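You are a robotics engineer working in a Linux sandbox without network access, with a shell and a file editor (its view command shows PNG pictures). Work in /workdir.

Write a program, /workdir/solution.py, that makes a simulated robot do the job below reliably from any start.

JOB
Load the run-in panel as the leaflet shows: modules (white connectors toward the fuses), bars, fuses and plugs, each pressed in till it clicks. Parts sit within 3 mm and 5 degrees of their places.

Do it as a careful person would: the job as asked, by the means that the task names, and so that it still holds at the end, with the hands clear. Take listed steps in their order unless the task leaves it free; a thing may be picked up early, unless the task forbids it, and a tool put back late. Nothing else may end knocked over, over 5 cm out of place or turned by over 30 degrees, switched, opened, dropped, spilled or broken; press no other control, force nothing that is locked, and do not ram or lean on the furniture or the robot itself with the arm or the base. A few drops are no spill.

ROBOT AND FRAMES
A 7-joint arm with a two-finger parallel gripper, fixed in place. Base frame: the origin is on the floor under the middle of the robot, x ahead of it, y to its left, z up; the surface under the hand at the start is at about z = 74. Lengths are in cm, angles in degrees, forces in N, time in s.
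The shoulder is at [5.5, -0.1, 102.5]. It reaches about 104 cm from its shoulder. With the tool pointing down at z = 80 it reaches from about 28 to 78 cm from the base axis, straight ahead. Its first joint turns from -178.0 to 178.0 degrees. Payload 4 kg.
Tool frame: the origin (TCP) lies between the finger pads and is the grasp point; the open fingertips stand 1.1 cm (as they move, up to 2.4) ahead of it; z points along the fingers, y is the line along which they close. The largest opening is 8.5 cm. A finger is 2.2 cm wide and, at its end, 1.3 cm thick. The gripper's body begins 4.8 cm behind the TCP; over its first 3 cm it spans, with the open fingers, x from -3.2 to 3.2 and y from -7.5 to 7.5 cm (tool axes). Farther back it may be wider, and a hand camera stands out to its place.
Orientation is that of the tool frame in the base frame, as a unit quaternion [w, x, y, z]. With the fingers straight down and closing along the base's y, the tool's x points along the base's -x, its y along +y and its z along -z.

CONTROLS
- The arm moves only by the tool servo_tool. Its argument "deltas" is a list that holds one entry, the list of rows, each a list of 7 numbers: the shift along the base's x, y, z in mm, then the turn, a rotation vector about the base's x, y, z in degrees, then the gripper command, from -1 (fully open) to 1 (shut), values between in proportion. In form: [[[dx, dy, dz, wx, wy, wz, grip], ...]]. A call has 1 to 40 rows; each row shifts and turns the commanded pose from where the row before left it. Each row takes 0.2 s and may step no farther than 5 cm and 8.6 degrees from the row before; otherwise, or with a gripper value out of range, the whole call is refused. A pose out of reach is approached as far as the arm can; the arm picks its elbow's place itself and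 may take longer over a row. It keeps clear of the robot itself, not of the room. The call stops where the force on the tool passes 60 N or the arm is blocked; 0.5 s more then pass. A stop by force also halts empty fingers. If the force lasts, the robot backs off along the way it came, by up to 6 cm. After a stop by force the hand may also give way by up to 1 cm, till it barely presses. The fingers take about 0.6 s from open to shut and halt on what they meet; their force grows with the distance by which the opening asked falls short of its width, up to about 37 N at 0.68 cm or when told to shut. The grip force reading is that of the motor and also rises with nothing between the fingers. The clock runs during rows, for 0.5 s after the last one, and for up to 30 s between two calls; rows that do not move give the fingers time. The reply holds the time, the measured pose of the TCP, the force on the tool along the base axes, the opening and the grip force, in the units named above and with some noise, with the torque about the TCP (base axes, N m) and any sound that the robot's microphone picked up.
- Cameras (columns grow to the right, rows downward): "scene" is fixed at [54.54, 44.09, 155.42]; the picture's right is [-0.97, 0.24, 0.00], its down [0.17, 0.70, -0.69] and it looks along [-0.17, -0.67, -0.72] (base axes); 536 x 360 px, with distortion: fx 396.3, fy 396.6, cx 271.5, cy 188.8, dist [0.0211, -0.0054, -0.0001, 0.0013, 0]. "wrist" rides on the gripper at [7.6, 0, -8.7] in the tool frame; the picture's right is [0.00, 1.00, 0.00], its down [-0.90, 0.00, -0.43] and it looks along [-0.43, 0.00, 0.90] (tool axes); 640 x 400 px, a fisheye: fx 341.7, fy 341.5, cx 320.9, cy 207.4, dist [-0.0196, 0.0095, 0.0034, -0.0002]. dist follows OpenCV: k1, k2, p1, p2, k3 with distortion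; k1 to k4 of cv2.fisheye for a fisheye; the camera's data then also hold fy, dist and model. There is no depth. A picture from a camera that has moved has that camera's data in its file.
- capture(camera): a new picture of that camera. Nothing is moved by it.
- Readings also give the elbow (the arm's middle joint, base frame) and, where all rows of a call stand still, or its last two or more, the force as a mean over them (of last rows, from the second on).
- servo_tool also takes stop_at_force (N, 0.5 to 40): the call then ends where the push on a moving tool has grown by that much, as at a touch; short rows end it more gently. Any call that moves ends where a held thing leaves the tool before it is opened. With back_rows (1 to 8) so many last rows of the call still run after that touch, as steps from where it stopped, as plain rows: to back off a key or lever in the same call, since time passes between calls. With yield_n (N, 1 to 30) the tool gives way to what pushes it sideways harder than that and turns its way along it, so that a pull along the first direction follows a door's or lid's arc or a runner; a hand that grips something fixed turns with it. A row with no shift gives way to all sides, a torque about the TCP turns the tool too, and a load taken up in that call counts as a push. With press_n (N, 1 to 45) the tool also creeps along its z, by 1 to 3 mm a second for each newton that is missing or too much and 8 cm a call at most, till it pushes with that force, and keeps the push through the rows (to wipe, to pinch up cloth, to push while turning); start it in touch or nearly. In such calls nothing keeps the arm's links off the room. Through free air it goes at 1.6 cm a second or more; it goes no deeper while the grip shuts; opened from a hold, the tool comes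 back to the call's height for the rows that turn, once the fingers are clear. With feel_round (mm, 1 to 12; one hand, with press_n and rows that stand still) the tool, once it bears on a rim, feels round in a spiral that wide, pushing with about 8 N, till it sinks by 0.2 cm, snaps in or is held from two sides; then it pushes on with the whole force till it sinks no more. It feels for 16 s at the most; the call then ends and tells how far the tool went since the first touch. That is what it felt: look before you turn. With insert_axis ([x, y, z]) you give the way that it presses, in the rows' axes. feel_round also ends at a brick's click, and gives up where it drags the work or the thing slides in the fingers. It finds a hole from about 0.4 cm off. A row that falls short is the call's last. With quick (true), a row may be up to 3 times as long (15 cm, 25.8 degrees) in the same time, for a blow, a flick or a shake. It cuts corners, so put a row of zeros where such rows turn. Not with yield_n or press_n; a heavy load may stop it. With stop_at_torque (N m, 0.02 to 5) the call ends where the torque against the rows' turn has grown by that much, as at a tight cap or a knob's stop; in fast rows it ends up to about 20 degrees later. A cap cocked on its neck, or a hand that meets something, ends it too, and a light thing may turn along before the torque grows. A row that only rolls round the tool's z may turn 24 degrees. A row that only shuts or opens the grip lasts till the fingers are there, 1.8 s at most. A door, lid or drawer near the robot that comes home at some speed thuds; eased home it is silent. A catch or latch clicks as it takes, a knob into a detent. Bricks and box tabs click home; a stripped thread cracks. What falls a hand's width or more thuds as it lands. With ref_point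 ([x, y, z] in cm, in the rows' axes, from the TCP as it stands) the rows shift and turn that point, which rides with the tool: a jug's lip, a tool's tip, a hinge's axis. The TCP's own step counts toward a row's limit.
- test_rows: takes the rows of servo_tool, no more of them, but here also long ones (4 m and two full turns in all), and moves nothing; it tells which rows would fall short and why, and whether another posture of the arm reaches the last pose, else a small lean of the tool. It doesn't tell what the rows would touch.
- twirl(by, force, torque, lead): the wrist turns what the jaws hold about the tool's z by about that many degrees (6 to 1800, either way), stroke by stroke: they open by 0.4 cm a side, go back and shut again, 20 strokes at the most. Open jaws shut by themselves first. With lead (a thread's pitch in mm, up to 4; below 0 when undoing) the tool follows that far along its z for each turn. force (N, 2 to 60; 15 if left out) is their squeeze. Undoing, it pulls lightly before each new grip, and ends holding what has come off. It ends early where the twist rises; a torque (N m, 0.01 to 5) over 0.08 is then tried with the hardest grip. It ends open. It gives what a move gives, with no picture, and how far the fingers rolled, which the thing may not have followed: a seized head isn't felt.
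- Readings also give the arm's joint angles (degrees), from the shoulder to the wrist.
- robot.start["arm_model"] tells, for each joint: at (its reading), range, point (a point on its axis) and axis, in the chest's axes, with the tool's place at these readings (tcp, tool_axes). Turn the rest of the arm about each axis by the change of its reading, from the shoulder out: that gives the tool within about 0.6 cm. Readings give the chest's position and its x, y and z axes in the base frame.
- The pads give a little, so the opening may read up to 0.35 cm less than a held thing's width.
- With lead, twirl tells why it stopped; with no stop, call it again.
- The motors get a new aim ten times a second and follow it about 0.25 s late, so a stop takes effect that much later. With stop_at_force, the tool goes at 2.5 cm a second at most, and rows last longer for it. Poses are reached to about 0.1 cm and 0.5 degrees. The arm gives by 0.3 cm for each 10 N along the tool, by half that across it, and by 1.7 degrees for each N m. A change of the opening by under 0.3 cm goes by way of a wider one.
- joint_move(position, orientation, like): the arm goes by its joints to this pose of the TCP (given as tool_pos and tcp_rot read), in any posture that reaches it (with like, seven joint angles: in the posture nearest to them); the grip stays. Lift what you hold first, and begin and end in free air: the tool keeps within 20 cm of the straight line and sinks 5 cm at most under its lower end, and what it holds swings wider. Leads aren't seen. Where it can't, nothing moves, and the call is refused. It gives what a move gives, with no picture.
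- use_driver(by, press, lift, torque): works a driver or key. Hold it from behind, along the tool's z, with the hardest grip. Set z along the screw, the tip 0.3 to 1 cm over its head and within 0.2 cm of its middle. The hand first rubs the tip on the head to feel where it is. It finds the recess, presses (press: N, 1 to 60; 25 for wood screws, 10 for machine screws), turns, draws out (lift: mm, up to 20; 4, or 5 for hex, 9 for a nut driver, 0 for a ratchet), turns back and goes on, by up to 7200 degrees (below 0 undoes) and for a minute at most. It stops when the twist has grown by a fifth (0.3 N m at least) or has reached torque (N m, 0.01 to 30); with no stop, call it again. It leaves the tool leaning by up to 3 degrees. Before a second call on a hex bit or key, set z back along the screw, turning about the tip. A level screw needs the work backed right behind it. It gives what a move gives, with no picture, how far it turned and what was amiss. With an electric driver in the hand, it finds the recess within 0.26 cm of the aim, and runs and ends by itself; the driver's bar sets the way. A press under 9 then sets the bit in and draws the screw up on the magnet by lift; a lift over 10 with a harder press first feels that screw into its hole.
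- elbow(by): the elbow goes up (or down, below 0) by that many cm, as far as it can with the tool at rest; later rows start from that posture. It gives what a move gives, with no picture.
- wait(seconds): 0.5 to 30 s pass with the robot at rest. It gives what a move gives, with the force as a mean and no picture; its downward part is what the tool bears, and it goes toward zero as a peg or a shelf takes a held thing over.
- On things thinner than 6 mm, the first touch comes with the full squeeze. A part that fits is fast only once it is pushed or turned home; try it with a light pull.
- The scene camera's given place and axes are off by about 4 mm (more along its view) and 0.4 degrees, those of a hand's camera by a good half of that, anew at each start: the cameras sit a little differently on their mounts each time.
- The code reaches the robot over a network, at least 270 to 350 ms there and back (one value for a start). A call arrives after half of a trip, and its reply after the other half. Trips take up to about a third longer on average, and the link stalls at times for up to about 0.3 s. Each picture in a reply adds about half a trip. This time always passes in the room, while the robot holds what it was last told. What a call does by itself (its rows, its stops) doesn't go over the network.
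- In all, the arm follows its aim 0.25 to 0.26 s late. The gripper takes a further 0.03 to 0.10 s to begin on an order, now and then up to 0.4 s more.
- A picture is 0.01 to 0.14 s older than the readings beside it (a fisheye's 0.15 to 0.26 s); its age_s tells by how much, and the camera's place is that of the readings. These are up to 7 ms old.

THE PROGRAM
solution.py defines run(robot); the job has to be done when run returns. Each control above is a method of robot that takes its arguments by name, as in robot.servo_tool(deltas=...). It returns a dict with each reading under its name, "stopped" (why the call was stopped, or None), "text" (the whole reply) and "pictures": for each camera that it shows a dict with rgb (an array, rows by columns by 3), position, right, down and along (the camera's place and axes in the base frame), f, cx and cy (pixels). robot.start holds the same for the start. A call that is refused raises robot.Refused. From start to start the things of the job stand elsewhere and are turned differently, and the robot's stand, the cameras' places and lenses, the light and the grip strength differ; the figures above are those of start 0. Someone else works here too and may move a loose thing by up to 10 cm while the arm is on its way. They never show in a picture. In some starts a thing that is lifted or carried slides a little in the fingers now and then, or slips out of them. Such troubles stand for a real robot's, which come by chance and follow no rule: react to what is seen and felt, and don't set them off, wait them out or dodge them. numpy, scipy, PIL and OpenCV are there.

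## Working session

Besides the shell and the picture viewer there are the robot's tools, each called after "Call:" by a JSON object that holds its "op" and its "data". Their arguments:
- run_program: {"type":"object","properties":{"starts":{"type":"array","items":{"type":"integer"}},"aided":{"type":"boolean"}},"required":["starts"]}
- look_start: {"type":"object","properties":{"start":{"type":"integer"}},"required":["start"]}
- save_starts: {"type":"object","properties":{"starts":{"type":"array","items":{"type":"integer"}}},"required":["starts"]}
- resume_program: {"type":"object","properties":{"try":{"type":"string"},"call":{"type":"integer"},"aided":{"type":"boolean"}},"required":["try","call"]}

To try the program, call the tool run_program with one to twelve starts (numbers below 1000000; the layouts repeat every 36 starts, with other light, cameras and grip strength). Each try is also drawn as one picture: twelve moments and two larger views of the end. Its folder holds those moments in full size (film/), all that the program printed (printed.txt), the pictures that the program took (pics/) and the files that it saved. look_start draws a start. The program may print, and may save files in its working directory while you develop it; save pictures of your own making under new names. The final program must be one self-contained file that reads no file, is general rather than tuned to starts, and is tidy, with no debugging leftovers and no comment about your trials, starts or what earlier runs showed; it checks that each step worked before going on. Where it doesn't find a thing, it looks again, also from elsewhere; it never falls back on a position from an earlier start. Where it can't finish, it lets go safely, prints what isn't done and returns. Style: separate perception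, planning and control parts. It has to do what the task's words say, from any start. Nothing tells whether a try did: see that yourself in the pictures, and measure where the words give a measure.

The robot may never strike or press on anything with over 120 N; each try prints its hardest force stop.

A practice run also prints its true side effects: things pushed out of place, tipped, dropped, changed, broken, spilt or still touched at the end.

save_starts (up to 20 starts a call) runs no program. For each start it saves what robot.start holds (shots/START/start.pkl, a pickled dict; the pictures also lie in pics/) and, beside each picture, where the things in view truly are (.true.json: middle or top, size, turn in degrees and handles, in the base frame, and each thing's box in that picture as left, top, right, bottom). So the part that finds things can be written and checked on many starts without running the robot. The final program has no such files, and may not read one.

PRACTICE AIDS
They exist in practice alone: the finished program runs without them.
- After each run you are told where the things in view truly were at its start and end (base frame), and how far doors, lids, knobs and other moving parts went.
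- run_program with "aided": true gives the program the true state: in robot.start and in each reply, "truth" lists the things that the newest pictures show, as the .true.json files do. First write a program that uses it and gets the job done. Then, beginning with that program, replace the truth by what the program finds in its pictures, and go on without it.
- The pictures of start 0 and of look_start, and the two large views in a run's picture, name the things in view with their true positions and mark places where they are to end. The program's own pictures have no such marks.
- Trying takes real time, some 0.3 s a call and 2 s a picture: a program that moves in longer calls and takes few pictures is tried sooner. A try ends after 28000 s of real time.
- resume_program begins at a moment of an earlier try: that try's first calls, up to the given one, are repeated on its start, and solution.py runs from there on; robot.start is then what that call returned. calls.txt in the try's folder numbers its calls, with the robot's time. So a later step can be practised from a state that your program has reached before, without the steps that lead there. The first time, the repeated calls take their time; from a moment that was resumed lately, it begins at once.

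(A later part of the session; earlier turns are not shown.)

```bash
cd /workdir && cat src/30_view.py src/40_fit.py src/50_fixtures.py
```

```text
# =============================================================================
# Perception: pictures
# =============================================================================

# Per paint: hue, how far the hue may stray, and the least saturation.
HUES = {"red": (357, 15, 0.35), "green": (148, 35, 0.3), "blue": (218, 22, 0.35),
        "pink": (337, 16, 0.17), "orange": (19, 10, 0.42), "purple": (274, 24, 0.27),
        "yellow": (51, 10, 0.42), "tan": (36, 11, 0.33)}
# Per paint without a hue: how much brighter than the bench it is, at the least and for certain.
COLOURLESS = {"white": (1.05, 1.3), "metal": (0.98, 1.2)}


def ramp(values, low, high):
    return np.clip((values - low) / (high - low), 0, 1)


class Tints:
    """Tells how well an array of colours goes with each paint, from 0 to 1."""

    def __init__(self, colours):
        hsv = cv2.cvtColor(np.float32(colours).reshape(1, -1, 3), cv2.COLOR_RGB2HSV) if colours.size else colours
        self.hue, self.saturation, self.value = np.moveaxis(hsv.reshape(colours.shape), -1, 0)

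    def __call__(self, paint):
        hue, saturation, value = self.hue, self.saturation, self.value
        if paint in HUES:
            middle, width, least = HUES[paint]
            # Glare makes a colour brighter and paler.
            least = least * (1 - 0.55 * ramp(value, 0.9, 1.3))
            return (ramp(np.abs((hue - middle + 180) % 360 - 180), 1.4 * width, 0.8 * width)
                    * ramp(saturation, 0.6 * least, 1.2 * least) * ramp(value * saturation, 0.05, 0.12))
        neutral = ramp(saturation, 0.42, 0.22)
        if paint == "dark":
            return ramp(value, 0.72, 0.52) * ramp(value * saturation, 0.22, 0.12)
        if paint == "white":
            return neutral * ramp(value, 0.55, 0.75)
        if paint == "pale":
            return ramp(saturation, 0.6, 0.3) * ramp(value, 0.4, 0.65)
        if paint == "metal":
            return neutral * ramp(value, 0.3, 0.5)
        if paint in ("hollow", "hole"):
            return ramp(value, 1.1, 0.75)
        return np.ones_like(value)


def lookup(image, pixels, interpolation=cv2.INTER_LINEAR):
    """The image's values at an array of (column, row) places; zero outside it."""
    count = pixels.size // 2
    width = max(1, min(count, 4096))
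    rows = -(-max(count, 1) // width)
    places = np.zeros((rows * width, 2), np.float32)
    places[:count] = pixels.reshape(-1, 2)
    values = cv2.remap(image, places.reshape(rows, width, 2), None, interpolation)
    return values.reshape((-1,) + image.shape[2:])[:count].reshape(pixels.shape[:-1] + image.shape[2:])


def cast(boxes, origin, rays):
    """Per ray: the distance to the first box that it meets, that box and the axis of the face."""
    slope = 1 / np.where(np.abs(rays) < 1e-9, 1e-9, rays).T[:, :, None]
    a, b = ((boxes[:, side] - origin).T[:, None] * slope for side in (0, 1))
    enter = np.minimum(a, b)
    near = enter.max(0)
    near[(near > np.maximum(a, b).min(0)) | (near < 0)] = np.inf
    first = np.arange(len(rays)), near.argmin(1)
    return near[first], np.where(np.isfinite(near[first]), first[1], -1), enter[:, first[0], first[1]].argmax(0)


class Lens:
    """Maps between a camera's own frame and its pixels."""

    def __init__(self, picture):
        self.focal = np.array([picture["f"], picture.get("fy", picture["f"])])
        self.middle = np.array([picture["cx"], picture["cy"]])
        self.dist = np.array(picture.get("dist", np.zeros(5)), float)
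        self.fisheye = picture.get("model") == "fisheye"
        self.size = np.array(picture["rgb"].shape[1::-1])

    def project(self, points):
        x, y, depth = points[..., 0], points[..., 1], points[..., 2]
        if self.fisheye:
            k1, k2, k3, k4 = self.dist
            radius = np.sqrt(x * x + y * y) + 1e-9
            angle = np.minimum(np.arctan2(radius, depth), 1.5)
            square = angle * angle
            factor = angle / radius * (1 + square * (k1 + square * (k2 + square * (k3 + square * k4))))
            x, y = x * factor, y * factor
        else:
            k1, k2, p1, p2, k3 = self.dist
            x, y = (np.clip(side / np.maximum(depth, 1e-3), -1.5, 1.5) for side in (x, y))
            square = x * x + y * y
            factor = 1 + square * (k1 + square * (k2 + square * k3)) + 2 * (p2 * x + p1 * y)
            x, y = x * factor + p2 * square, y * factor + p1 * square
        return np.stack([x * self.focal[0] + self.middle[0], y * self.focal[1] + self.middle[1]], -1)

    def rays(self, pixels):
        matrix = np.array([[self.focal[0], 0, self.middle[0]], [0, self.focal[1], self.middle[1]], Z])
        undistort = cv2.fisheye.undistortPoints if self.fisheye else cv2.undistortPoints
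        plane = undistort(np.array(pixels, float).reshape(-1, 1, 2), matrix, self.dist)[:, 0]
        return unit(np.c_[plane, np.ones(len(plane))]).reshape(np.shape(pixels)[:-1] + (3,))


class View:
    """One picture and the place of its camera.

    A view of the hand's camera also has the tool's pose and the fingers' gap.
    `mount` is the correction that calibration has found for the camera's given place.
    """

    def __init__(self, picture, tool=None, gap=FULL_GAP, mount=None):
        axes = np.array([picture[name] for name in ("right", "down", "along")], float).T
        self.given = pose_of(Rotation.from_matrix(axes).as_matrix(), picture["position"])
        self.lens, self.tool, self.gap = Lens(picture), tool, gap
        self.rgb = np.ascontiguousarray(picture["rgb"][..., :3])
        self.grey = self._bench_colour()
        self.backdrop = self._bench_light()
        self.remount(np.eye(4) if mount is None else mount)

    def remount(self, mount):
        self.pose = self.given @ mount
        self.eye = self.pose[:3, 3]
        self.room = self._unmasked()

    def _bench_colour(self):
        pixels = self.rgb[::4, ::4].reshape(-1, 3).astype(np.float32) + 1
        light = pixels.mean(1)
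        grey = (np.ptp(pixels, axis=1) < 0.25 * light) & (light > 0.55 * np.percentile(light, 85))
        if grey.mean() < 0.03:
            return np.full(3, np.percentile(light, 75), np.float32)
        return np.median(pixels[grey] / light[grey, None], 0) * np.median(light[grey])

    def _bench_light(self):
        """How bright the bare bench is across the picture, at an eighth of its size."""
        tints = Tints(cv2.resize(self.rgb, None, fx=1 / 8, fy=1 / 8, interpolation=cv2.INTER_AREA) / self.grey)
        light = 1.0
        for slack in (0.3, 0.18, 0.12):
            bare = np.float32((tints.saturation < 0.12) & (np.abs(tints.value / light - 1) < slack)) + 1e-3
            light = cv2.GaussianBlur(bare * np.maximum(tints.value, 0.75), (0, 0), 4) / cv2.GaussianBlur(bare, (0, 0), 4)
        return light

    def _unmasked(self):
        """One where the picture shows the room, zero on the fingers and at its border."""
        mask = np.zeros(self.rgb.shape[:2], np.uint8)
        mask[3:-3, 3:-3] = 1
        for cloud in finger_outlines(self.gap) if self.tool is not None else []:
            outline = cv2.convexHull(np.round(self.project(carry(self.tool, cloud))).astype(np.int32))
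            cv2.fillConvexPoly(mask, outline, 0)
            cv2.polylines(mask, [outline], True, 0, 3)
        return mask

    def project(self, points):
        return self.lens.project((points - self.eye) @ self.pose[:3, :3])

    def slopes(self, points):
        """The pixels of points, and how they change with each of a point's coordinates."""
        pixels = self.project(points[..., None, :] + np.vstack([np.zeros(3), 0.01 * np.eye(3)]))
        return pixels[..., 0, :], (pixels[..., 1:, :] - pixels[..., :1, :]) / 0.01

    def rays(self, pixels):
        return self.lens.rays(pixels) @ self.pose[:3, :3].T

    def on_plane(self, pixels, height):
        rays = self.rays(pixels)
        return self.eye + rays * (height - self.eye[2]) / np.minimum(rays[..., 2:], -1e-3)

    def scale_at(self, point):
        """Pixels per cm there."""
        return self.lens.focal[0] / length(point - self.eye)

    def shows(self, pixels):
        return lookup(self.room, pixels, cv2.INTER_NEAREST) > 0

    def colours(self, pixels, interpolation=cv2.INTER_LINEAR):
        """White-balanced colours, with the bench at a brightness of about one."""
        return lookup(self.rgb, pixels, interpolation) / self.grey

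    def evidence(self, paint, pixels):
        """From -1 to 1, whether these pixels show a paint; white and metal count where they outshine the bench."""
        tints = Tints(self.colours(pixels))
        if paint not in COLOURLESS:
            return 2 * tints(paint) - 1
        shine = tints.value / np.maximum(lookup(self.backdrop, (pixels + 0.5) / 8 - 0.5), 0.75)
        return 2 * ramp(shine, *COLOURLESS[paint]) * ramp(tints.saturation, 0.35, 0.2) - 1


# =============================================================================
# Perception: fitting the edges of a shape to pictures
# =============================================================================

# Paints that stand out from whatever lies behind them.
DISTINCT = set(HUES) | {"dark"}


class Edges:
    """The edges that a shape shows to one view at a pose, and the paints on both their sides."""

    def __init__(self, shape, pose, view, hidden=None):
        self.view = view
        eye = carry(inverse(pose), view.eye)
        points, tangents = shape.edge_points, shape.edge_tangents
        rays = unit(points - eye)
        keep = (view.shows(view.project(carry(pose, points))) & (np.abs(dot(rays, tangents)) < 0.95)
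                & (cast(shape.boxes, eye, rays)[0] > length(points - eye) - 0.02))
        if hidden is not None:
            keep[keep] = ~hidden(view, carry(pose, points[keep]))
        points, tangents, rays = points[keep], tangents[keep], rays[keep]
        across = unit(np.cross(tangents, rays)) * 0.6 / view.lens.focal[0]
        (_, box_a, face_a), (_, box_b, face_b) = (cast(shape.boxes, eye, rays + side * across) for side in (-1, 1))
        names = np.array(shape.paints + [""])
        real = (names[box_a] != names[box_b]) | (face_a != face_b) & (box_a >= 0)
        self.points, self.tangents = points[real], tangents[real]
        self.sides = names[box_a][real], names[box_b][real]
        # An edge between two faces of one paint may be too faint to see.
        self.worth = np.where(self.sides[0] == self.sides[1], 0.35, 1.0)

    def measure(self, pose, reach):
        """Looks across each edge, `reach` pixels each way, for the step that suits it best.

        Sets `offsets` (pixels from each edge to its step), `merit` (how much the step is to be
        trusted) and `gains` (pixels that the edge moves that way per cm along each base axis).
        """
        view, self.places = self.view, carry(pose, self.points)
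        pixels, slopes = view.slopes(self.places)
        along = unit(np.einsum("ni,nij->nj", self.tangents @ pose[:3, :3].T, slopes))
        normals = along[:, ::-1] * [1, -1]
        self.gains = dot(slopes, normals[:, None])
        offsets = np.arange(-np.ceil(reach) - 2, np.ceil(reach) + 2.01, 0.5)
        line = pixels[:, None] + offsets[:, None] * normals[:, None]
        interpolation = cv2.INTER_CUBIC if reach <= 2 else cv2.INTER_LINEAR
        profile = sum(view.colours(line + side * along[:, None], interpolation) for side in (-0.7, 0.7)) / 2
        slope = length(profile[:, 4:] - profile[:, :-4]) / 2
        before, step, after = slope[:, :-2], slope[:, 1:-1], slope[:, 2:]
        place = offsets[3:-3] + 0.25 * np.clip((before - after) / (before - 2 * step + after - 1e-9), -1, 1)
        peaks = np.nonzero((step >= before) & (step > after))
        merit = np.zeros(step.shape)
        merit[peaks] = (step[peaks] / (step[peaks] + 0.04) * np.exp(-2 * (place[peaks] / reach) ** 2)
                        * self._suits(profile[:, :-6][peaks], peaks[0], 0) * self._suits(profile[:, 6:][peaks], peaks[0], 1)
                        * view.shows(line[:, 3:-3][peaks]))
        best = np.arange(len(pixels)), merit.argmax(1)
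        self.offsets, self.merit = place[best], merit[best]
        return self

    def _suits(self, colours, rows, side):
        """How well the colours on one side of these edges go with what should be there."""
        own, other, tints = self.sides[side], self.sides[1 - side], Tints(colours)
        suits = np.ones(len(rows))
        for name in set(own) - {""}:
            suits = np.where((own == name)[rows], 0.1 + 0.9 * tints(name), suits)
        for name in set(other) & DISTINCT:
            suits = np.where(((other == name) & (own == ""))[rows], 1 - 0.8 * tints(name), suits)
        return suits

    def response(self, frame):
        """Pixels that each edge moves per cm along, and per degree about, the axes of a frame."""
        levers = np.cross(self.places - frame[:3, 3], self.gains)
        return np.hstack([self.gains @ frame[:3, :3], np.radians(levers @ frame[:3, :3])])


def nudged(pose, step):
    """The pose after a small shift and turn (six numbers) in its own frame."""
    return pose @ pose_of(turn(step[3:]), step[:3])


def solve(edges, responses, reaches, step, spreads):
    """Robust least squares: carries a step on to put the edges where they were found, within about `spreads`."""
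    scales = np.concatenate([np.full(len(e.points), reach / 2) for e, reach in zip(edges, reaches)])
    slopes, offsets = np.vstack(responses) / scales[:, None], np.concatenate([e.offsets for e in edges]) / scales
    merit, change = np.concatenate([e.merit * e.worth for e in edges]), np.zeros(len(step))
    for _ in range(6):
        weight = merit / (1 + 4 * (offsets - slopes @ change) ** 2)
        normal = slopes.T @ (slopes * weight[:, None]) + np.diag(np.power(spreads, -2.0))
        change = np.linalg.solve(normal, slopes.T @ (weight * offsets) - step / np.square(spreads))
    return step + change


def support(shape, pose, views, hidden=None):
    """The share of the shape's edges that the views bear out at this pose."""
    edges = [Edges(shape, pose, view, hidden).measure(pose, 2.0) for view in views]
    return sum(e.merit @ e.worth for e in edges) / (sum(e.worth.sum() for e in edges) + 5)


def fit(shape, pose, views, spreads, reach=0.6, hidden=None, axes=None):
    """The pose near the given one at which the shape's edges lie on those in the views.

    `spreads` tells how far it may be off along and about each of the `axes` (its own, if none are
    given), `reach` how many cm an edge may be off at first.
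    """
    frame = pose_of(pose[:3, :3] if axes is None else axes, carry(pose, shape.centre))
    relative, step = inverse(frame) @ pose, np.zeros(6)
    for shares in ((1, 0.7, 0.45), (0.25, 0.12, 0)) if reach > 0.25 else ((1, 0.5, 0),):
        edges = [Edges(shape, pose, view, hidden) for view in views]
        for share in shares:
            reaches = [max(2.0, share * reach * view.scale_at(frame[:3, 3])) for view in views]
            responses = [e.measure(pose, r).response(nudged(frame, step)) for e, r in zip(edges, reaches)]
            step = solve(edges, responses, reaches, step, spreads)
            pose = nudged(frame, step) @ relative
    return pose


def calibrate(panel, views):
    """The level panel's pose and the hand camera's mount, from views of the panel from different sides."""
    spreads = (2, 2, 1, 0.003, 0.003, 3, 0.4, 0.4, 0.4, 0.5, 0.5, 0.5)
    step = np.zeros(12)
    for reach in (12, 9, 6, 4, 3, 2, 2):
        pose = nudged(panel, step[:6])
        for view in views:
            view.remount(nudged(np.eye(4), step[6:]))
        edges = [Edges(PANEL, pose, view).measure(pose, reach) for view in views]
        responses = [np.hstack([e.response(pose), -e.response(e.view.pose)]) for e in edges]
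        step = solve(edges, responses, [reach] * len(views), step, spreads)
    for view in views:
        view.remount(nudged(np.eye(4), step[6:]))
    return nudged(panel, step[:6]), nudged(np.eye(4), step[6:])


# =============================================================================
# Perception: the panel, its labels, the racks and the leaflet
# =============================================================================

class Plan:
    """A grid of cells laid on a level plane: pictures as they would be from straight above."""

    def __init__(self, frame, xs, ys, cell):
        self.frame, self.cell = frame, cell
        flat = lattice(np.arange(*xs, cell), np.arange(*ys, cell))
        self.points = carry(frame, np.c_[flat, np.zeros(len(flat))]).reshape(len(np.arange(*xs, cell)), -1, 3)

    def mean(self, views, paint, hidden=None):
        """The views' evidence for a paint in each cell, near views counting for more; NaN where none shows it."""
        total, weights = np.zeros((2,) + self.points.shape[:2], np.float32)
        for view in views:
            distance = length(self.points - view.eye)
            cells = np.nonzero(distance < 2.2 * (view.eye[2] - self.points[..., 2]))
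            pixels = view.project(self.points[cells])
            weight = view.shows(pixels) * (30 / distance[cells]) ** 4
            if hidden is not None:
                weight *= ~hidden(view, self.points[cells])
            total[cells] += weight * view.evidence(paint, pixels)
            weights[cells] += weight
        return total / np.where(weights > 0, weights, np.nan)

    def peaks(self, scores, apart, least):
        """The cells with the highest scores, in order, each some way from those before it."""
        scores = np.nan_to_num(scores, nan=-1)
        while scores.max() > least:
            cell = np.unravel_index(scores.argmax(), scores.shape)
            yield cell
            scores[length((self.points - self.points[cell])[..., :2]) < apart] = -1

    def matches(self, values, pattern, radius, yaws, least):
        """Poses at which `pattern`, a function of a thing's own points, fits the values; the best first."""
        steps = np.arange(-int(radius / self.cell), int(radius / self.cell) + 1) * self.cell
        offsets = lattice(steps, steps, [0])
        values = np.nan_to_num(values)
        best, best_yaw = np.full(values.shape, -1.0), np.zeros(values.shape)
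        for yaw in yaws:
            kernel = pattern(offsets @ turn(Z * yaw)).reshape(len(steps), -1).astype(np.float32)
            score = cv2.filter2D(values, -1, kernel / np.abs(kernel).sum(), borderType=cv2.BORDER_CONSTANT)
            best_yaw[score > best] = yaw
            best = np.maximum(best, score)
        for cell in self.peaks(best, 2.5, least):
            yield pose_of(self.frame[:3, :3] @ turn(Z * best_yaw[cell]), self.points[cell])


def sharpest(views, point, count):
    """The few views that show a point best."""
    ring = point + 1.5 * turn(Z * np.arange(0, 360, 60)[:, None])[:, 0]
    merits = np.array([view.shows(view.project(ring)).mean() ** 2 * view.scale_at(point) for view in views])
    return [views[i] for i in np.argsort(-merits)[:count] if merits[i] > 0.3 * merits.max()]


def covers(boxes, points, margin=0.0):
    """Whether points lie over any of the boxes."""
    flat = points[..., None, :2]
    return ((flat > boxes[:, 0, :2] - margin) & (flat < boxes[:, 1, :2] + margin)).all(-1).any(-1)


def find_panel(views, plan, yaws):
    """The panel's rough pose by its tan board, or None."""
    board, sockets = PANEL.boxes[:1], PANEL.boxes[np.array(PANEL.paints) == "dark"]

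    def pattern(points):
        return 2.0 * (covers(board, points) & ~covers(sockets, points)) - covers(board, points, 2.5)

    return next(plan.matches(plan.mean(views, "tan"), pattern, 27, yaws, 0.35), None)


def find_racks(bench, views):
    """The dark racks that stand on the bench, as (shape, pose)."""
    plan = Plan(shifted(bench, 0.7 * Z), BENCH_X, (BENCH_Y[0], 35), 0.4)
    dark = plan.mean(views, "dark")
    dark[covers(PANEL.solids, carry(inverse(bench), plan.points))] = -1
    racks = []
    for shape in RACKS:
        def pattern(points):
            return 2.0 * covers(shape.boxes, points) - covers(shape.boxes, points, 1.2)

        for pose in itertools.islice(plan.matches(dark, pattern, shape.radius + 2, np.arange(-88, 90, 4), 0.15), 4):
            near = sharpest(views, pose[:3, 3], 3)
            pose = fit(shape, shifted(pose, -0.7 * Z), near, (1, 1, 0.001, 0.001, 0.001, 3), 1.0)
            if support(shape, pose, near) > 0.33:
                dark[covers(shape.boxes, carry(inverse(pose), plan.points), 0.4)] = -1
                racks.append((shape, pose))
                break
    return racks


def find_leaflet(bench, views):
    """The pose at which the outline of the sheet parts bright paper from what lies behind it."""
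    half, length = LEAFLET.high[:2]
    across, up = spread(2 - half, half - 2, 2.5), spread(2, length - 2, 3)
    rim = np.vstack([lattice(across, [0, length], [0]), lattice([-half, half], up, [0])])
    inward = -0.7 * np.where(np.abs(rim - LEAFLET.centre) > [half - 1, length / 2 - 1, 1], np.sign(rim - LEAFLET.centre), 0)
    best = np.array([3.0, 28.0, 0.0])
    for reach, step in (((12, 10, 14), (1.5, 1, 2)), ((1.5, 1, 2), (0.5, 0.25, 0.5))):
        trials = best + lattice(*(spread(-r, r, s) for r, s in zip(reach, step)))
        poses = bench @ pose_of(turn(Z * trials[:, 2:]) @ turn(X * LEAFLET_LEAN), trials * [1, 1, 0] + 0.3 * Z)
        score = 0
        for view in views:
            inside, outside = (view.project(carry(poses, rim + side * inward)) for side in (1, -1))
            step = (view.colours(inside) - view.colours(outside))[..., 0]
            score = score + (np.clip(step, -0.2, 0.2) * view.shows(inside) * view.shows(outside)).sum(1)
        best, pose = trials[score.argmax()], poses[score.argmax()]
    return pose


@dataclass(eq=False)
class Seat:
    """Where a part of some kind and colour is to end."""

    kind: Kind
    colour: str
    pose: np.ndarray


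def read_labels(panel, views):
    """The seats of all parts, each colour read off the label by its socket."""
    seats = [Seat(BAR, "metal", panel @ pose_of(None, (0, y, POST_SHOULDER))) for y in ROWS]
    for kind in (MODULE, FUSE, PLUG):
        colours = [colour for step_kind, step in STEPS if step_kind is kind for colour in step]
        sockets = [socket[1:] for socket in SOCKETS if socket[0] is kind]
        likeness = np.zeros((len(sockets), len(colours)))
        for row, (_, (x, y, half_x, half_y)) in enumerate(sockets):
            patch = Plan(panel, (x - 0.9 * half_x, x + 0.9 * half_x), (y - 0.6 * half_y, y + 0.7 * half_y), 0.1)
            for column, colour in enumerate(colours):
                likeness[row, column] = np.nan_to_num(patch.mean(views, colour), nan=-1).mean()
        for row, column in zip(*linear_sum_assignment(likeness, maximize=True)):
            x, y, _, _, top = sockets[row][0]
            seats.append(Seat(kind, colours[column], panel @ pose_of(None, (x, y, top))))
    return seats
```

```bash
cd /workdir && cat src/60_parts.py src/65_world.py src/70_reach.py
```

```text
# =============================================================================
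# Perception: the loose parts
# =============================================================================

class Part:
    """A part as last seen in its `views`.  `pose` is None while it is lost, `seat` is set once it is home."""

    def __init__(self, kind, colour):
        self.kind, self.colour, self.shape = kind, colour, kind.shape(colour)
        self.name = kind.name if kind is BAR else f"{colour} {kind.name}"
        self.pose, self.seat, self.views = None, None, []

    def centre(self):
        return carry(self.pose, self.shape.centre)


def behind(shape, pose):
    """A function that tells which points a thing hides from a view."""
    def hidden(view, points):
        rays = unit(points - view.eye) @ pose[:3, :3]
        return cast(shape.boxes, carry(inverse(pose), view.eye), rays)[0] < length(points - view.eye)

    return hidden


class Likeness:
    """Scores poses of a part near a point by how well its painted faces cover that paint in some views."""

    def __init__(self, part, views, middle):
        points, normals, paints = part.shape.patches(min(0.7, 0.2 * part.shape.radius))
        self.points = np.float32(np.c_[points, np.ones(len(points))].T)
        self.normals, self.colourless = np.float32(unit(normals).T), part.colour in COLOURLESS
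        own = paints == part.colour
        self.weights = np.float32(length(normals) * np.where(own, 1, -0.5) / length(normals[own]).sum() * 4)
        self.middle, self.layers, reach, cell = middle, [], part.shape.radius + 3, 0.1
        steps = np.arange(-reach, reach, cell)
        for view in views:
            axes = upended(unit(view.eye - middle))
            places = middle + lattice(steps, steps, [0])[:, [1, 0, 2]] @ axes
            pixels = view.project(places)
            layer = np.float32(view.evidence(part.colour, pixels) * view.shows(pixels)).reshape(len(steps), -1)
            # A pinhole camera that takes a point's offset from the middle to a place in the layer.
            distance = length(view.eye - middle)
            camera = np.array([[distance, 0, -reach], [0, distance, -reach], [0, 0, -cell]]) @ axes
            self.layers.append((layer, np.c_[camera, distance * np.array([reach, reach, cell])], axes[2]))

    def __call__(self, poses):
        poses, score = np.float32(shifted(poses, -self.middle)), 0
        # Only the upper faces of a colourless part outshine the bench.
        weights = self.weights * (poses[:, 2, :3] @ self.normals > 0.6) if self.colourless else self.weights
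        for layer, camera, toward in self.layers:
            column, row, depth = np.swapaxes(np.float32(camera) @ poses, 0, 1) @ self.points
            facing = np.maximum(np.float32(toward) @ poses[:, :3, :3] @ self.normals, 0)
            score = score + dot(facing * weights, cv2.remap(layer, column / depth, row / depth, cv2.INTER_LINEAR))
        return score / len(self.layers)


def turned(poses, rotations, pivot):
    """Poses turned in the base frame about a point of the thing."""
    point = poses[..., :3, :3] @ pivot + poses[..., :3, 3]
    rotation = rotations @ poses[..., :3, :3]
    return pose_of(rotation, point - rotation @ pivot)


def climb(score, poses, shape, sizes):
    """Moves each pose uphill on a score, in steps of these sizes."""
    moves = np.vstack([np.zeros(6), np.eye(6), -np.eye(6)])
    for size in sizes:
        rotations = turn(moves[:, 3:] * np.degrees(size / shape.radius))
        trials = shifted(turned(poses[:, None], rotations, shape.centre), size * moves[:, :3])
        scores = score(trials.reshape(-1, 4, 4)).reshape(len(poses), -1)
        poses = trials[np.arange(len(poses)), scores.argmax(1)]
    return poses, scores.max(1)


def guesses(part, seed, score, terrain):
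    """A few poses near a seed, in different attitudes, that have a high score; the best first."""
    shape, found = part.shape, []
    yaws = np.array([0, 180]) if part.kind is BAR else np.arange(0, 360, 20)
    for up in part.kind.rests:
        rotations = seed[:3, :3] @ turn(Z * yaws[:, None]) @ upended(up)
        poses = pose_of(rotations, seed[:3, 3] - rotations @ shape.boxes[0].mean(0))
        poses = shifted(poses, -Z * np.minimum(terrain.room(poses, shape.outline, 0).max(), 3))
        poses, scores = climb(score, poses, shape, (0.6, 0.4, 0.3))
        for _ in range(4 if part.kind is MODULE and not found else 2):
            best = np.argmax(scores)
            found.append(poses[best])
            scores[np.abs((yaws - yaws[best] + 180) % 360 - 180) < 50] = -9
    poses, scores = climb(score, np.array(found), shape, (0.5, 0.5, 0.5, 0.4, 0.4, 0.3, 0.3, 0.2, 0.2, 0.1))
    return poses[np.argsort(-scores)], -np.sort(-scores)


def at_rest(part, pose, terrain):
    """The nearest pose in which the part lies on level ground in one of its attitudes, or None."""
    rests = np.vstack([part.kind.rests @ twin[:3, :3] for twin in part.kind.twins(np.eye(4))])
    rest = rests[np.argmax(rests @ pose[2, :3])]
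    level = turned(pose, upended(pose[:3, :3] @ rest), part.shape.centre)
    cloud = carry(level, part.shape.surface(0.2))
    heights = cloud[:, 2] - terrain.under(cloud)
    lowest = cloud[:, 2] < cloud[:, 2].min() + 0.06
    if abs(heights.min()) > 0.6 or np.mean(heights[lowest] < heights.min() + 0.1) < 0.8:
        return None
    return shifted(level, -Z * heights.min())


def refine(part, pose, views, terrain, reach=0.5):
    """A pose fitted to the part's edges, and the share of them that the views bear out."""
    shape, hidden = part.shape, terrain.hides
    spreads = [0.5] * 3 + [8] * 3
    if part.kind is BAR:
        # Its narrow faces tell little of its roll, but it can only lie flat on one of them.
        roll = np.degrees(np.arctan2(pose[2, 1], pose[2, 2]))
        pose, spreads[3] = turned(pose, turn(pose[:3, 0] * (90 * round(roll / 90) - roll)), shape.centre), 0.5
    pose = fit(shape, pose, views, spreads, reach, hidden)
    share = support(shape, pose, views, hidden)
    level = at_rest(part, pose, terrain)
    if level is not None:
        level = fit(shape, level, views, (0.5, 0.5, 0.01, 0.2, 0.2, 8), np.clip(2 * gap_between(level, pose)[0], 0.15, 0.5),
                    hidden, np.eye(3))
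        level_share = support(shape, level, views, hidden)
        # A part can't be tilted where it has nothing to lean on.
        flat = np.ptp(terrain.under(carry(pose, shape.surface(0.5)), 0.3)) < 0.1
        if level_share + (0.12 if flat else 0.03) > share:
            return level, max(share, level_share)
    return pose, share


def identify(part, seed, views, terrain):
    """The best pose of a part near a seed, and how well the views bear it out."""
    likeness = Likeness(part, views, seed[:3, 3])

    def score(poses):
        usual = np.abs(poses[:, 2, 0]) if part.kind is FUSE else poses[:, 2, 2]
        return (likeness(poses) + 0.08 * np.clip(usual, 0, 0.8)
                - 0.1 * np.minimum(np.abs(terrain.room(poses, part.shape.outline, 0)), 2))

    def merit(fitted):
        return fitted[1] + 0.3 * score(fitted[0][None])[0]

    poses, scores = guesses(part, seed, score, terrain)
    fits = [refine(part, pose, views, terrain) for pose in poses[scores > max(0.12, 0.7 * scores[0])][:4]]
    if not fits:
        return None, 0
    # The body alone looks the same from either end and either way up.
    best, middle = max(fits, key=merit)[0], part.shape.boxes[0].mean(0)
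    for axis in {MODULE: (X, Y, Z), BAR: ()}.get(part.kind, (X, Y)):
        flipped = turned(best, turn(180 * best[:3, :3] @ axis), middle)
        if part.kind is not MODULE or flipped[2, 2] > best[2, 2] - 0.5:
            fits.append(refine(part, flipped, views, terrain, 0.25))
    return max(fits, key=merit)


def in_hand(part, pose, view):
    """The pose of a held part that may have slid between the pads, and how well the view bears it out."""
    shape, axes = part.shape, view.tool[:3, :3]
    slides = lattice(spread(-1.2, 1.2, 0.2), spread(-0.4, 1.2, 0.2), spread(-36, 36, 6))
    pads = carry(inverse(pose) @ view.tool, Z * (fingertip(view.gap) - 0.4))
    poses = shifted(turned(pose, turn(slides[:, 2:] * axes[:, 1]), pads), slides[:, :2] @ axes[:, ::2].T)
    likeliest = poses[np.argmax(Likeness(part, [view], carry(pose, shape.centre))(poses))]
    fits = [fit(shape, start, [view], (0.2, 0.05, 0.05, 0.1, 3, 0.1), 0.3, axes=axes) for start in (pose, likeliest)]
    shares = [support(shape, fitted, [view]) for fitted in fits]
    best = int(shares[1] > shares[0] + 0.05)
    return fits[best], shares[best]


def seeds(part, plan, views, hidden, taken):
    """Rough poses where the views show a part's colour, outside the cells that are taken; the best first."""
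    values = np.where(taken, -1, plan.mean(views, part.colour, hidden))
    if part.kind is BAR:
        def pattern(points):
            along, across = np.abs(points[:, :2]).T
            return ((along > 2.3) & (along < 11.7)) * (1.0 * (across < 0.6) - 1.0 * ((across > 0.85) & (across < 1.45)))\
                - 1.5 * ((along < 1.9) & (across < 0.5))

        return plan.matches(values, pattern, 12.5, np.arange(0, 180, 3), 0.12)
    blurred = cv2.GaussianBlur(np.nan_to_num(values, nan=-1), (0, 0), 0.35 * part.shape.radius / plan.cell)
    return (pose_of(None, plan.points[cell]) for cell in plan.peaks(blurred, 1.2 * part.shape.radius, -0.85))


class World:
    """Where things are, as far as the pictures have shown."""

    SURE, LIKELY = 0.55, 0.36

    def __init__(self, panel, racks, leaflet, shoulder):
        self.panel, self.bench = panel, shifted(panel, -Z * BOARD_HEIGHT)
        self.leaflet, self.racks = leaflet, racks
        self.ground = bare_terrain(panel, shoulder).plus([(LEAFLET, leaflet)] + racks)
        self.parts = [Part(kind, colour) for kind, colours in STEPS for colour in colours]

    def placed(self, without=()):
        return [(part.shape, part.pose) for part in self.parts if part.pose is not None and part not in without]

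    def terrain(self, without=()):
        return self.ground.plus(self.placed(without))

    def _taken(self, points, colour):
        """Which points lie on something known to have this colour, or where no part can be."""
        foot = carry(inverse(self.leaflet @ pose_of(turn(-X * LEAFLET_LEAN))), points)
        taken = (np.abs(foot[..., 0]) < LEAFLET.high[0] + 0.3) & (foot[..., 1] > -0.5)
        local = carry(inverse(self.panel), points)
        taken |= covers(PANEL.boxes[np.array(PANEL.paints) == "label"], local, 0.3)
        for part in self.parts:
            if part.pose is not None and (part.colour == colour or colour in COLOURLESS):
                cloud = carry(part.pose, part.shape.surface(0.5))
                near = np.linalg.norm((points - part.centre())[..., :2], axis=-1) < part.shape.radius + 1
                taken[near] |= cKDTree(cloud[:, :2]).query(points[near][:, :2])[0] < 0.5
        return taken

    def _is_known(self, part, pose):
        """Whether a part at this pose would take up the room of another one."""
        cloud = carry(pose, part.shape.surface(0.5))
        return any(np.mean(shape.depth(carry(inverse(other), cloud)) > -0.05) > 0.15
                   for shape, other in self.placed([part]))

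    def search(self, views, centre=None, reach=0):
        """Looks for all lost parts in the views, on the whole bench or within reach of a point."""
        xs, ys = BENCH_X, (BENCH_Y[0], 40)
        if centre is not None:
            x, y, _ = carry(inverse(self.bench), centre)
            xs, ys = (x - reach, x + reach), (y - reach, y + reach)
        for colour in ("metal", "green", "blue", "red", "yellow", "pink", "orange", "purple", "white"):
            lost = [part for part in self.parts if part.colour == colour and part.pose is None]
            if lost:
                self._search_colour(lost, views, Plan(self.bench, xs, ys, 0.25))

    def _search_colour(self, lost, views, plan):
        model = lost[0]
        plan.points[..., 2] = self.ground.under(plan.points) + model.kind.lying
        terrain, doubtful = self.terrain(), []
        found = seeds(model, plan, views, behind(LEAFLET, self.leaflet), self._taken(plan.points, model.colour))
        for seed in itertools.islice(found, len(lost) + 6):
            if not lost:
                return
            tried = any(share > 0.45 and length(carry(pose, model.shape.centre) - seed[:3, 3]) < 2.5 for share, pose in doubtful)
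            if not tried and not self._taken(seed[None, :3, 3], model.colour)[0]:
                pose, share = identify(model, seed, sharpest(views, seed[:3, 3], 3), terrain)
                if share > self.SURE and not self._is_known(lost[-1], pose):
                    self._found(lost.pop(), pose, views)
                elif share > self.LIKELY:
                    doubtful.append((share, pose))
        for _, pose in sorted(doubtful, key=lambda fitted: -fitted[0]):
            if lost and not self._is_known(lost[-1], pose):
                self._found(lost.pop(), pose, views)

    @staticmethod
    def _found(part, pose, views):
        part.pose = pose
        part.views = sharpest(views, part.centre(), 2)

    def confirm(self, part, view):
        """Makes a part's pose exact with a new, close view; tells whether it still lies as the older views show it."""
        terrain, views = self.terrain([part]), [view] + part.views
        seed = pose_of(part.pose[:3, :3] if part.kind is not BAR else turn(Z * heading(part.pose[:3, 0])), part.centre())
        fits = [refine(part, part.pose, views, terrain), identify(part, seed, views, terrain)]
        pose = fits[int(fits[1][1] > fits[0][1] + 0.02)][0]
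        fresh = fit(part.shape, pose, [view], (0.5, 0.5, 0.003, 0.05, 0.05, 8), 0.25, terrain.hides, np.eye(3))
        distance, angle = gap_between(pose, fresh)
        if support(part.shape, fresh, [view], terrain.hides) < self.LIKELY or distance > 0.2 or angle > 4:
            return False
        self._found(part, fresh, views)
        return True

    def sits(self, part, seat, views):
        """Whether the views show the part at this pose."""
        hidden = self.terrain([part]).hides
        pose = fit(part.shape, seat, views, (0.3, 0.3, 0.05, 1, 1, 4), 0.3, hidden)
        distance, angle = gap_between(pose, seat)
        return support(part.shape, pose, views, hidden) > 0.3 and distance < 0.25 and angle < 5


# =============================================================================
# Planning: what the arm can reach, and where there is room
# =============================================================================

FAR = 500
NO_LOAD = np.zeros((0, 3))


class Kinematics:
    """The arm as a shoulder, an elbow and a wrist, whose elbow may swivel about the line between them."""

    SWIVELS = np.arange(-75.0, 76, 15)
    AMPLE = 20.0

    def __init__(self, start):
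        model = start["arm_model"]
        points = np.array(model["point"] + [model["tcp"]]) + start["chest position"]
        self.shoulder = np.array([*points[0, :2], points[1, 2]])
        self.upper, self.fore, self.hand = np.linalg.norm(np.diff(points[1::2], axis=0), axis=1)
        self.limits = np.array(model["range"])

    def forward(self, joints):
        """The tool's poses at rows of joint angles."""
        angles = joints * [1, 1, -1, 1, -1, 1, -1] + [0, 0, 0, 0, 0, 0, 180]
        upper = Rotation.from_euler("ZY", angles[:, :2], degrees=True).as_matrix()
        fore = upper @ Rotation.from_euler("ZY", angles[:, 2:4], degrees=True).as_matrix()
        tool = fore @ Rotation.from_euler("ZYZ", angles[:, 4:], degrees=True).as_matrix()
        return pose_of(tool, self.shoulder + self.upper * upper[..., 2] + self.fore * fore[..., 2]
                       + self.hand * tool[..., 2])

    def postures(self, poses):
        """Joint angles for each pose, swivel and side of the wrist, and the degrees that each has to spare."""
        wrist = (poses[:, :3, 3] - self.hand * poses[:, :3, 2] - self.shoulder)[:, None]
        cosine = ((wrist ** 2).sum(-1) - self.upper ** 2 - self.fore ** 2) / (2 * self.upper * self.fore)
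        bend = np.arccos(np.clip(cosine, -1, 1))
        line = unit(wrist)
        above = unit(Z - line * line[..., 2:])
        swivel = np.radians(self.SWIVELS)[:, None]
        outward = np.cos(swivel) * above + np.sin(swivel) * np.cross(line, above)
        rise = np.arctan2(self.fore * np.sin(bend), self.upper + self.fore * np.cos(bend))[..., None]
        upper = np.cos(rise) * line + np.sin(rise) * outward
        fore, hinge = unit(wrist - self.upper * upper), np.cross(outward, line)
        side = np.where(np.cross(Z, upper + 1e-9)[..., None, :] @ hinge[..., None] < 0, -1, 1)[..., 0, 0]
        q1, q2 = np.arctan2(side * upper[..., 1], side * upper[..., 0]), side * np.arccos(upper[..., 2])
        level = np.stack([-np.sin(q1), np.cos(q1), 0 * q1], -1)
        q3 = -np.arctan2((np.cross(level, hinge) * upper).sum(-1), (level * hinge).sum(-1))
        rest = np.stack([np.cross(hinge, fore), hinge, fore], -2) @ (poses[:, None, :3, :3] * [-1, -1, 1])
        joints = np.degrees(np.concatenate([
            np.stack([q1, q2, q3, bend + 0 * q1, -np.arctan2(flip * rest[..., 1, 2], flip * rest[..., 0, 2]),
                      flip * np.arccos(np.clip(rest[..., 2, 2], -1, 1)),
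                      -np.arctan2(flip * rest[..., 2, 1], -flip * rest[..., 2, 0])], -1) for flip in (1, -1)], 1))
        slack = np.minimum(joints - self.limits[:, 0], self.limits[:, 1] - joints).min(-1)
        # An elbow or a wrist that is nearly straight can't follow a straight line.
        return joints, np.minimum(slack, np.minimum(joints[..., 3] - 14, np.abs(joints[..., 5]) - 10))

    def nearest(self, pose, like):
        """The pose with those of its joint angles that are nearest to the given ones; None out of reach."""
        joints, slack = (each[0] for each in self.postures(pose[None]))
        best = np.argmin(np.abs(joints - like).sum(1) + 1e4 * (slack < 0))
        return (pose, joints[best]) if slack[best] >= 0 else None

    def solve(self, *path):
        """Per row of poses: joint angles for the first of the path from which the arm can follow it, and their strain.

        The strain is 0 for an easy posture, 1 close to a limit and infinite out of reach.
        """
        joints, slack = self.postures(path[0])
        for poses in path[1:]:
            later, spare = self.postures(poses)
            slack = np.where(np.abs(later - joints).max(-1) < 60, np.minimum(slack, spare), -1)
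        strain = ((1 - np.minimum(slack / self.AMPLE, 1)) ** 2 + 0.3 * (np.tile(self.SWIVELS, 2) / 75) ** 2
                  + 0.3 * (joints[..., 4] / 180) ** 2)
        strain[slack < 2] = np.inf
        best = np.arange(len(joints)), strain.argmin(1)
        return joints[best], strain[best]


class Terrain:
    """The height of whatever stands at each spot of the bench and around it."""

    CELL = 0.1
    CORNER, CELLS = np.array([-80.0, -70.0]), (1700, 1400)

    def __init__(self, bench, heights=None):
        self.bench = bench
        self.heights = np.full(self.CELLS, bench[2, 3], np.float32) if heights is None else heights.copy()
        self.widened = {0: (self.heights, 1)}

    def _cells(self, points):
        axes = self.bench[:2, :2].T / self.CELL
        origin = axes @ self.bench[:2, 3] + self.CORNER / self.CELL
        return tuple(np.clip(a * points[..., 0] + b * points[..., 1] - start, 0, count - 1).astype(np.int32)
                     for (a, b), start, count in zip(axes, origin, self.CELLS))

    def plus(self, things):
        """A terrain with these things, as (shape, pose), on it too."""
        terrain = Terrain(self.bench, self.heights)
        for shape, pose in things:
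            points = carry(pose, shape.surface(0.07))
            np.maximum.at(terrain.heights, self._cells(points), points[:, 2].astype(np.float32))
        return terrain

    def walled(self, walls):
        """A terrain with these blocks, as (x0, x1, y0, y1, height) in the bench's frame, on it too."""
        terrain = Terrain(self.bench, self.heights)
        for *spans, height in walls:
            x0, x1, y0, y1 = np.clip((np.array(spans) - self.CORNER.repeat(2)) / self.CELL, 0, 1e4).astype(int)
            part = terrain.heights[x0:x1, y0:y1]
            np.maximum(part, self.bench[2, 3] + height, out=part)
        return terrain

    def under(self, points, margin=0.0):
        """The greatest height within a margin of each point."""
        if margin not in self.widened:
            coarse = 1 if margin < 0.75 else 4
            blocks = cv2.dilate(self.heights, np.ones((coarse, coarse), np.uint8), anchor=(0, 0))[::coarse, ::coarse]
            width = 2 * round(margin / self.CELL / coarse - 0.01) + 1
            disc = cv2.getStructuringElement(cv2.MORPH_ELLIPSE, (width, width))
            self.widened[margin] = cv2.dilate(np.ascontiguousarray(blocks), disc), coarse
        heights, coarse = self.widened[margin]
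        rows, columns = self._cells(points)
        return heights.take(rows // coarse * heights.shape[1] + columns // coarse)

    def hides(self, view, points):
        """Whether something stands between each point and a view's camera."""
        way = points[:, None] + unit(view.eye - points)[:, None] * np.geomspace(0.4, 12, 14)[:, None]
        return (way[..., 2] < self.under(way) - 0.1).any(1)

    def room(self, poses, cloud, margin):
        """Per pose: the least height of a cloud's points over everything within a margin of them."""
        batches = np.array_split(poses, 1 + len(poses) * len(cloud) // 500_000)
        placed = (carry(batch, cloud) for batch in batches)
        return np.concatenate([(points[..., 2] - self.under(points, margin)).min(-1) for points in placed])


def bare_terrain(panel, shoulder):
    """The bench with the panel on it, the wall behind it and the robot's own column."""
    bench = shifted(panel, -Z * BOARD_HEIGHT)
    x, y, _ = carry(inverse(bench), shoulder)
    return Terrain(bench).plus([(PANEL, panel)]).walled([(-FAR, FAR, BENCH_Y[1], FAR, FAR),
                                                         (x - 5.5, x + 5.5, y - 5.5, y + 5.5, 35)])


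def wary_terrain(terrain):
    """A terrain that leaves room for parts not yet seen, and for the leaflet wherever it stands."""
    return terrain.walled([(-FAR, FAR, -FAR, FAR, 6)]
                          + [(-28, 34, y, FAR, min(27, 1.6 * (y - 14))) for y in range(16, 34, 2)])


def hand_cloud(gap, step):
    return Shape(finger_boxes(gap) + PALM_BOXES + WRIST_BOXES, 9).surface(step)


class Router:
    """Finds places to look from, and ways for the hand through free air."""

    def __init__(self, kinematics, camera):
        self.kinematics, self.camera = kinematics, camera
        self.hand = np.vstack([hand_cloud(FULL_GAP, 2.5), Shape(finger_boxes(2), 9).surface(2.5)])

    def viewpoints(self, terrain, joints, target, distance, along=-Z, right=None):
        """Tool poses, with joint angles, whose camera looks at the target; the best first.

        The camera should look `along` a direction and have the picture's `right` near the one asked for.
        """
        leans = np.vstack([np.zeros(3)] + [lean * turn(Z * np.arange(0, 360, 30)[:, None])[:, 0] for lean in (12, 25, 40, 55)])
        axes = (turn(leans)[:, None] @ DOWN @ turn(Z * np.arange(0, 360, 20)[:, None])).reshape(-1, 3, 3)
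        poses = pose_of(axes, target - distance * axes[:, :, 2]) @ inverse(self.camera)
        postures, strain = self.kinematics.solve(poses)
        cost = 3 * strain + angle_between(axes[:, :, 2], along) / 20 + np.abs(postures - joints).max(1) / 120
        if right is not None:
            cost += angle_between(axes[:, :, 0], right) / 50
        order = np.argsort(cost)[:min(250, np.isfinite(cost).sum())]
        order = order[terrain.room(poses[order], self.hand, 3.0) > 1.5] if len(order) else order
        return [(poses[i], postures[i]) for i in order]

    def is_clear(self, terrain, start, end, cloud):
        """Whether the hand and what it holds stay clear between two stops, on the joints' arc and on the straight line."""
        count = 4 + int(np.abs(end[1] - start[1]).max() / 2)
        arc = self.kinematics.forward(np.linspace(start[1], end[1], count))
        arc = shifted(arc, np.linspace(start[0][:3, 3] - arc[0, :3, 3], np.zeros(3), count))
        line = pose_of(arc[:, :3, :3], np.linspace(arc[0, :3, 3], arc[-1, :3, 3], count))
        room = np.minimum(terrain.room(arc, cloud, 2.5), terrain.room(line, cloud, 2.5))
        rise = np.minimum(np.arange(count), np.arange(count)[::-1]) * 0.15
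        return (room > np.minimum(2.0, min(room[0], room[-1]) - 0.3 + rise)).all()

    def routes(self, terrain, start, goal, load):
        """Ways from a start to a goal as lists of stops, each a pose and its joint angles; the lowest first."""
        cloud = np.vstack([self.hand, load])
        hub = pose_of(DOWN @ turn(Z * (90 - heading(self.kinematics.shoulder - terrain.bench[:3, 3]))),
                      terrain.bench[:3, 3] + Z * 30)
        lifts = [(0, 0), (2.5, 0), (0, 2.5), (2.5, 2.5), (5, 0), (0, 5), (5, 5), (10, 10), (16, 16), (24, 24)]
        for via, (first, last) in itertools.chain(itertools.product([[]], lifts), itertools.product([[hub]], lifts[::3])):
            stops = [(shifted(start[0], Z * first), start[1])] * (first > 0) + [(pose, start[1]) for pose in via]
            stops += [(shifted(goal[0], Z * last), goal[1])] * (last > 0)
            route = [self.kinematics.nearest(*stop) for stop in stops] + [goal]
            if None not in route and all(self.is_clear(terrain, *leg, cloud) for leg in zip([start] + route, route)):
                yield route
```

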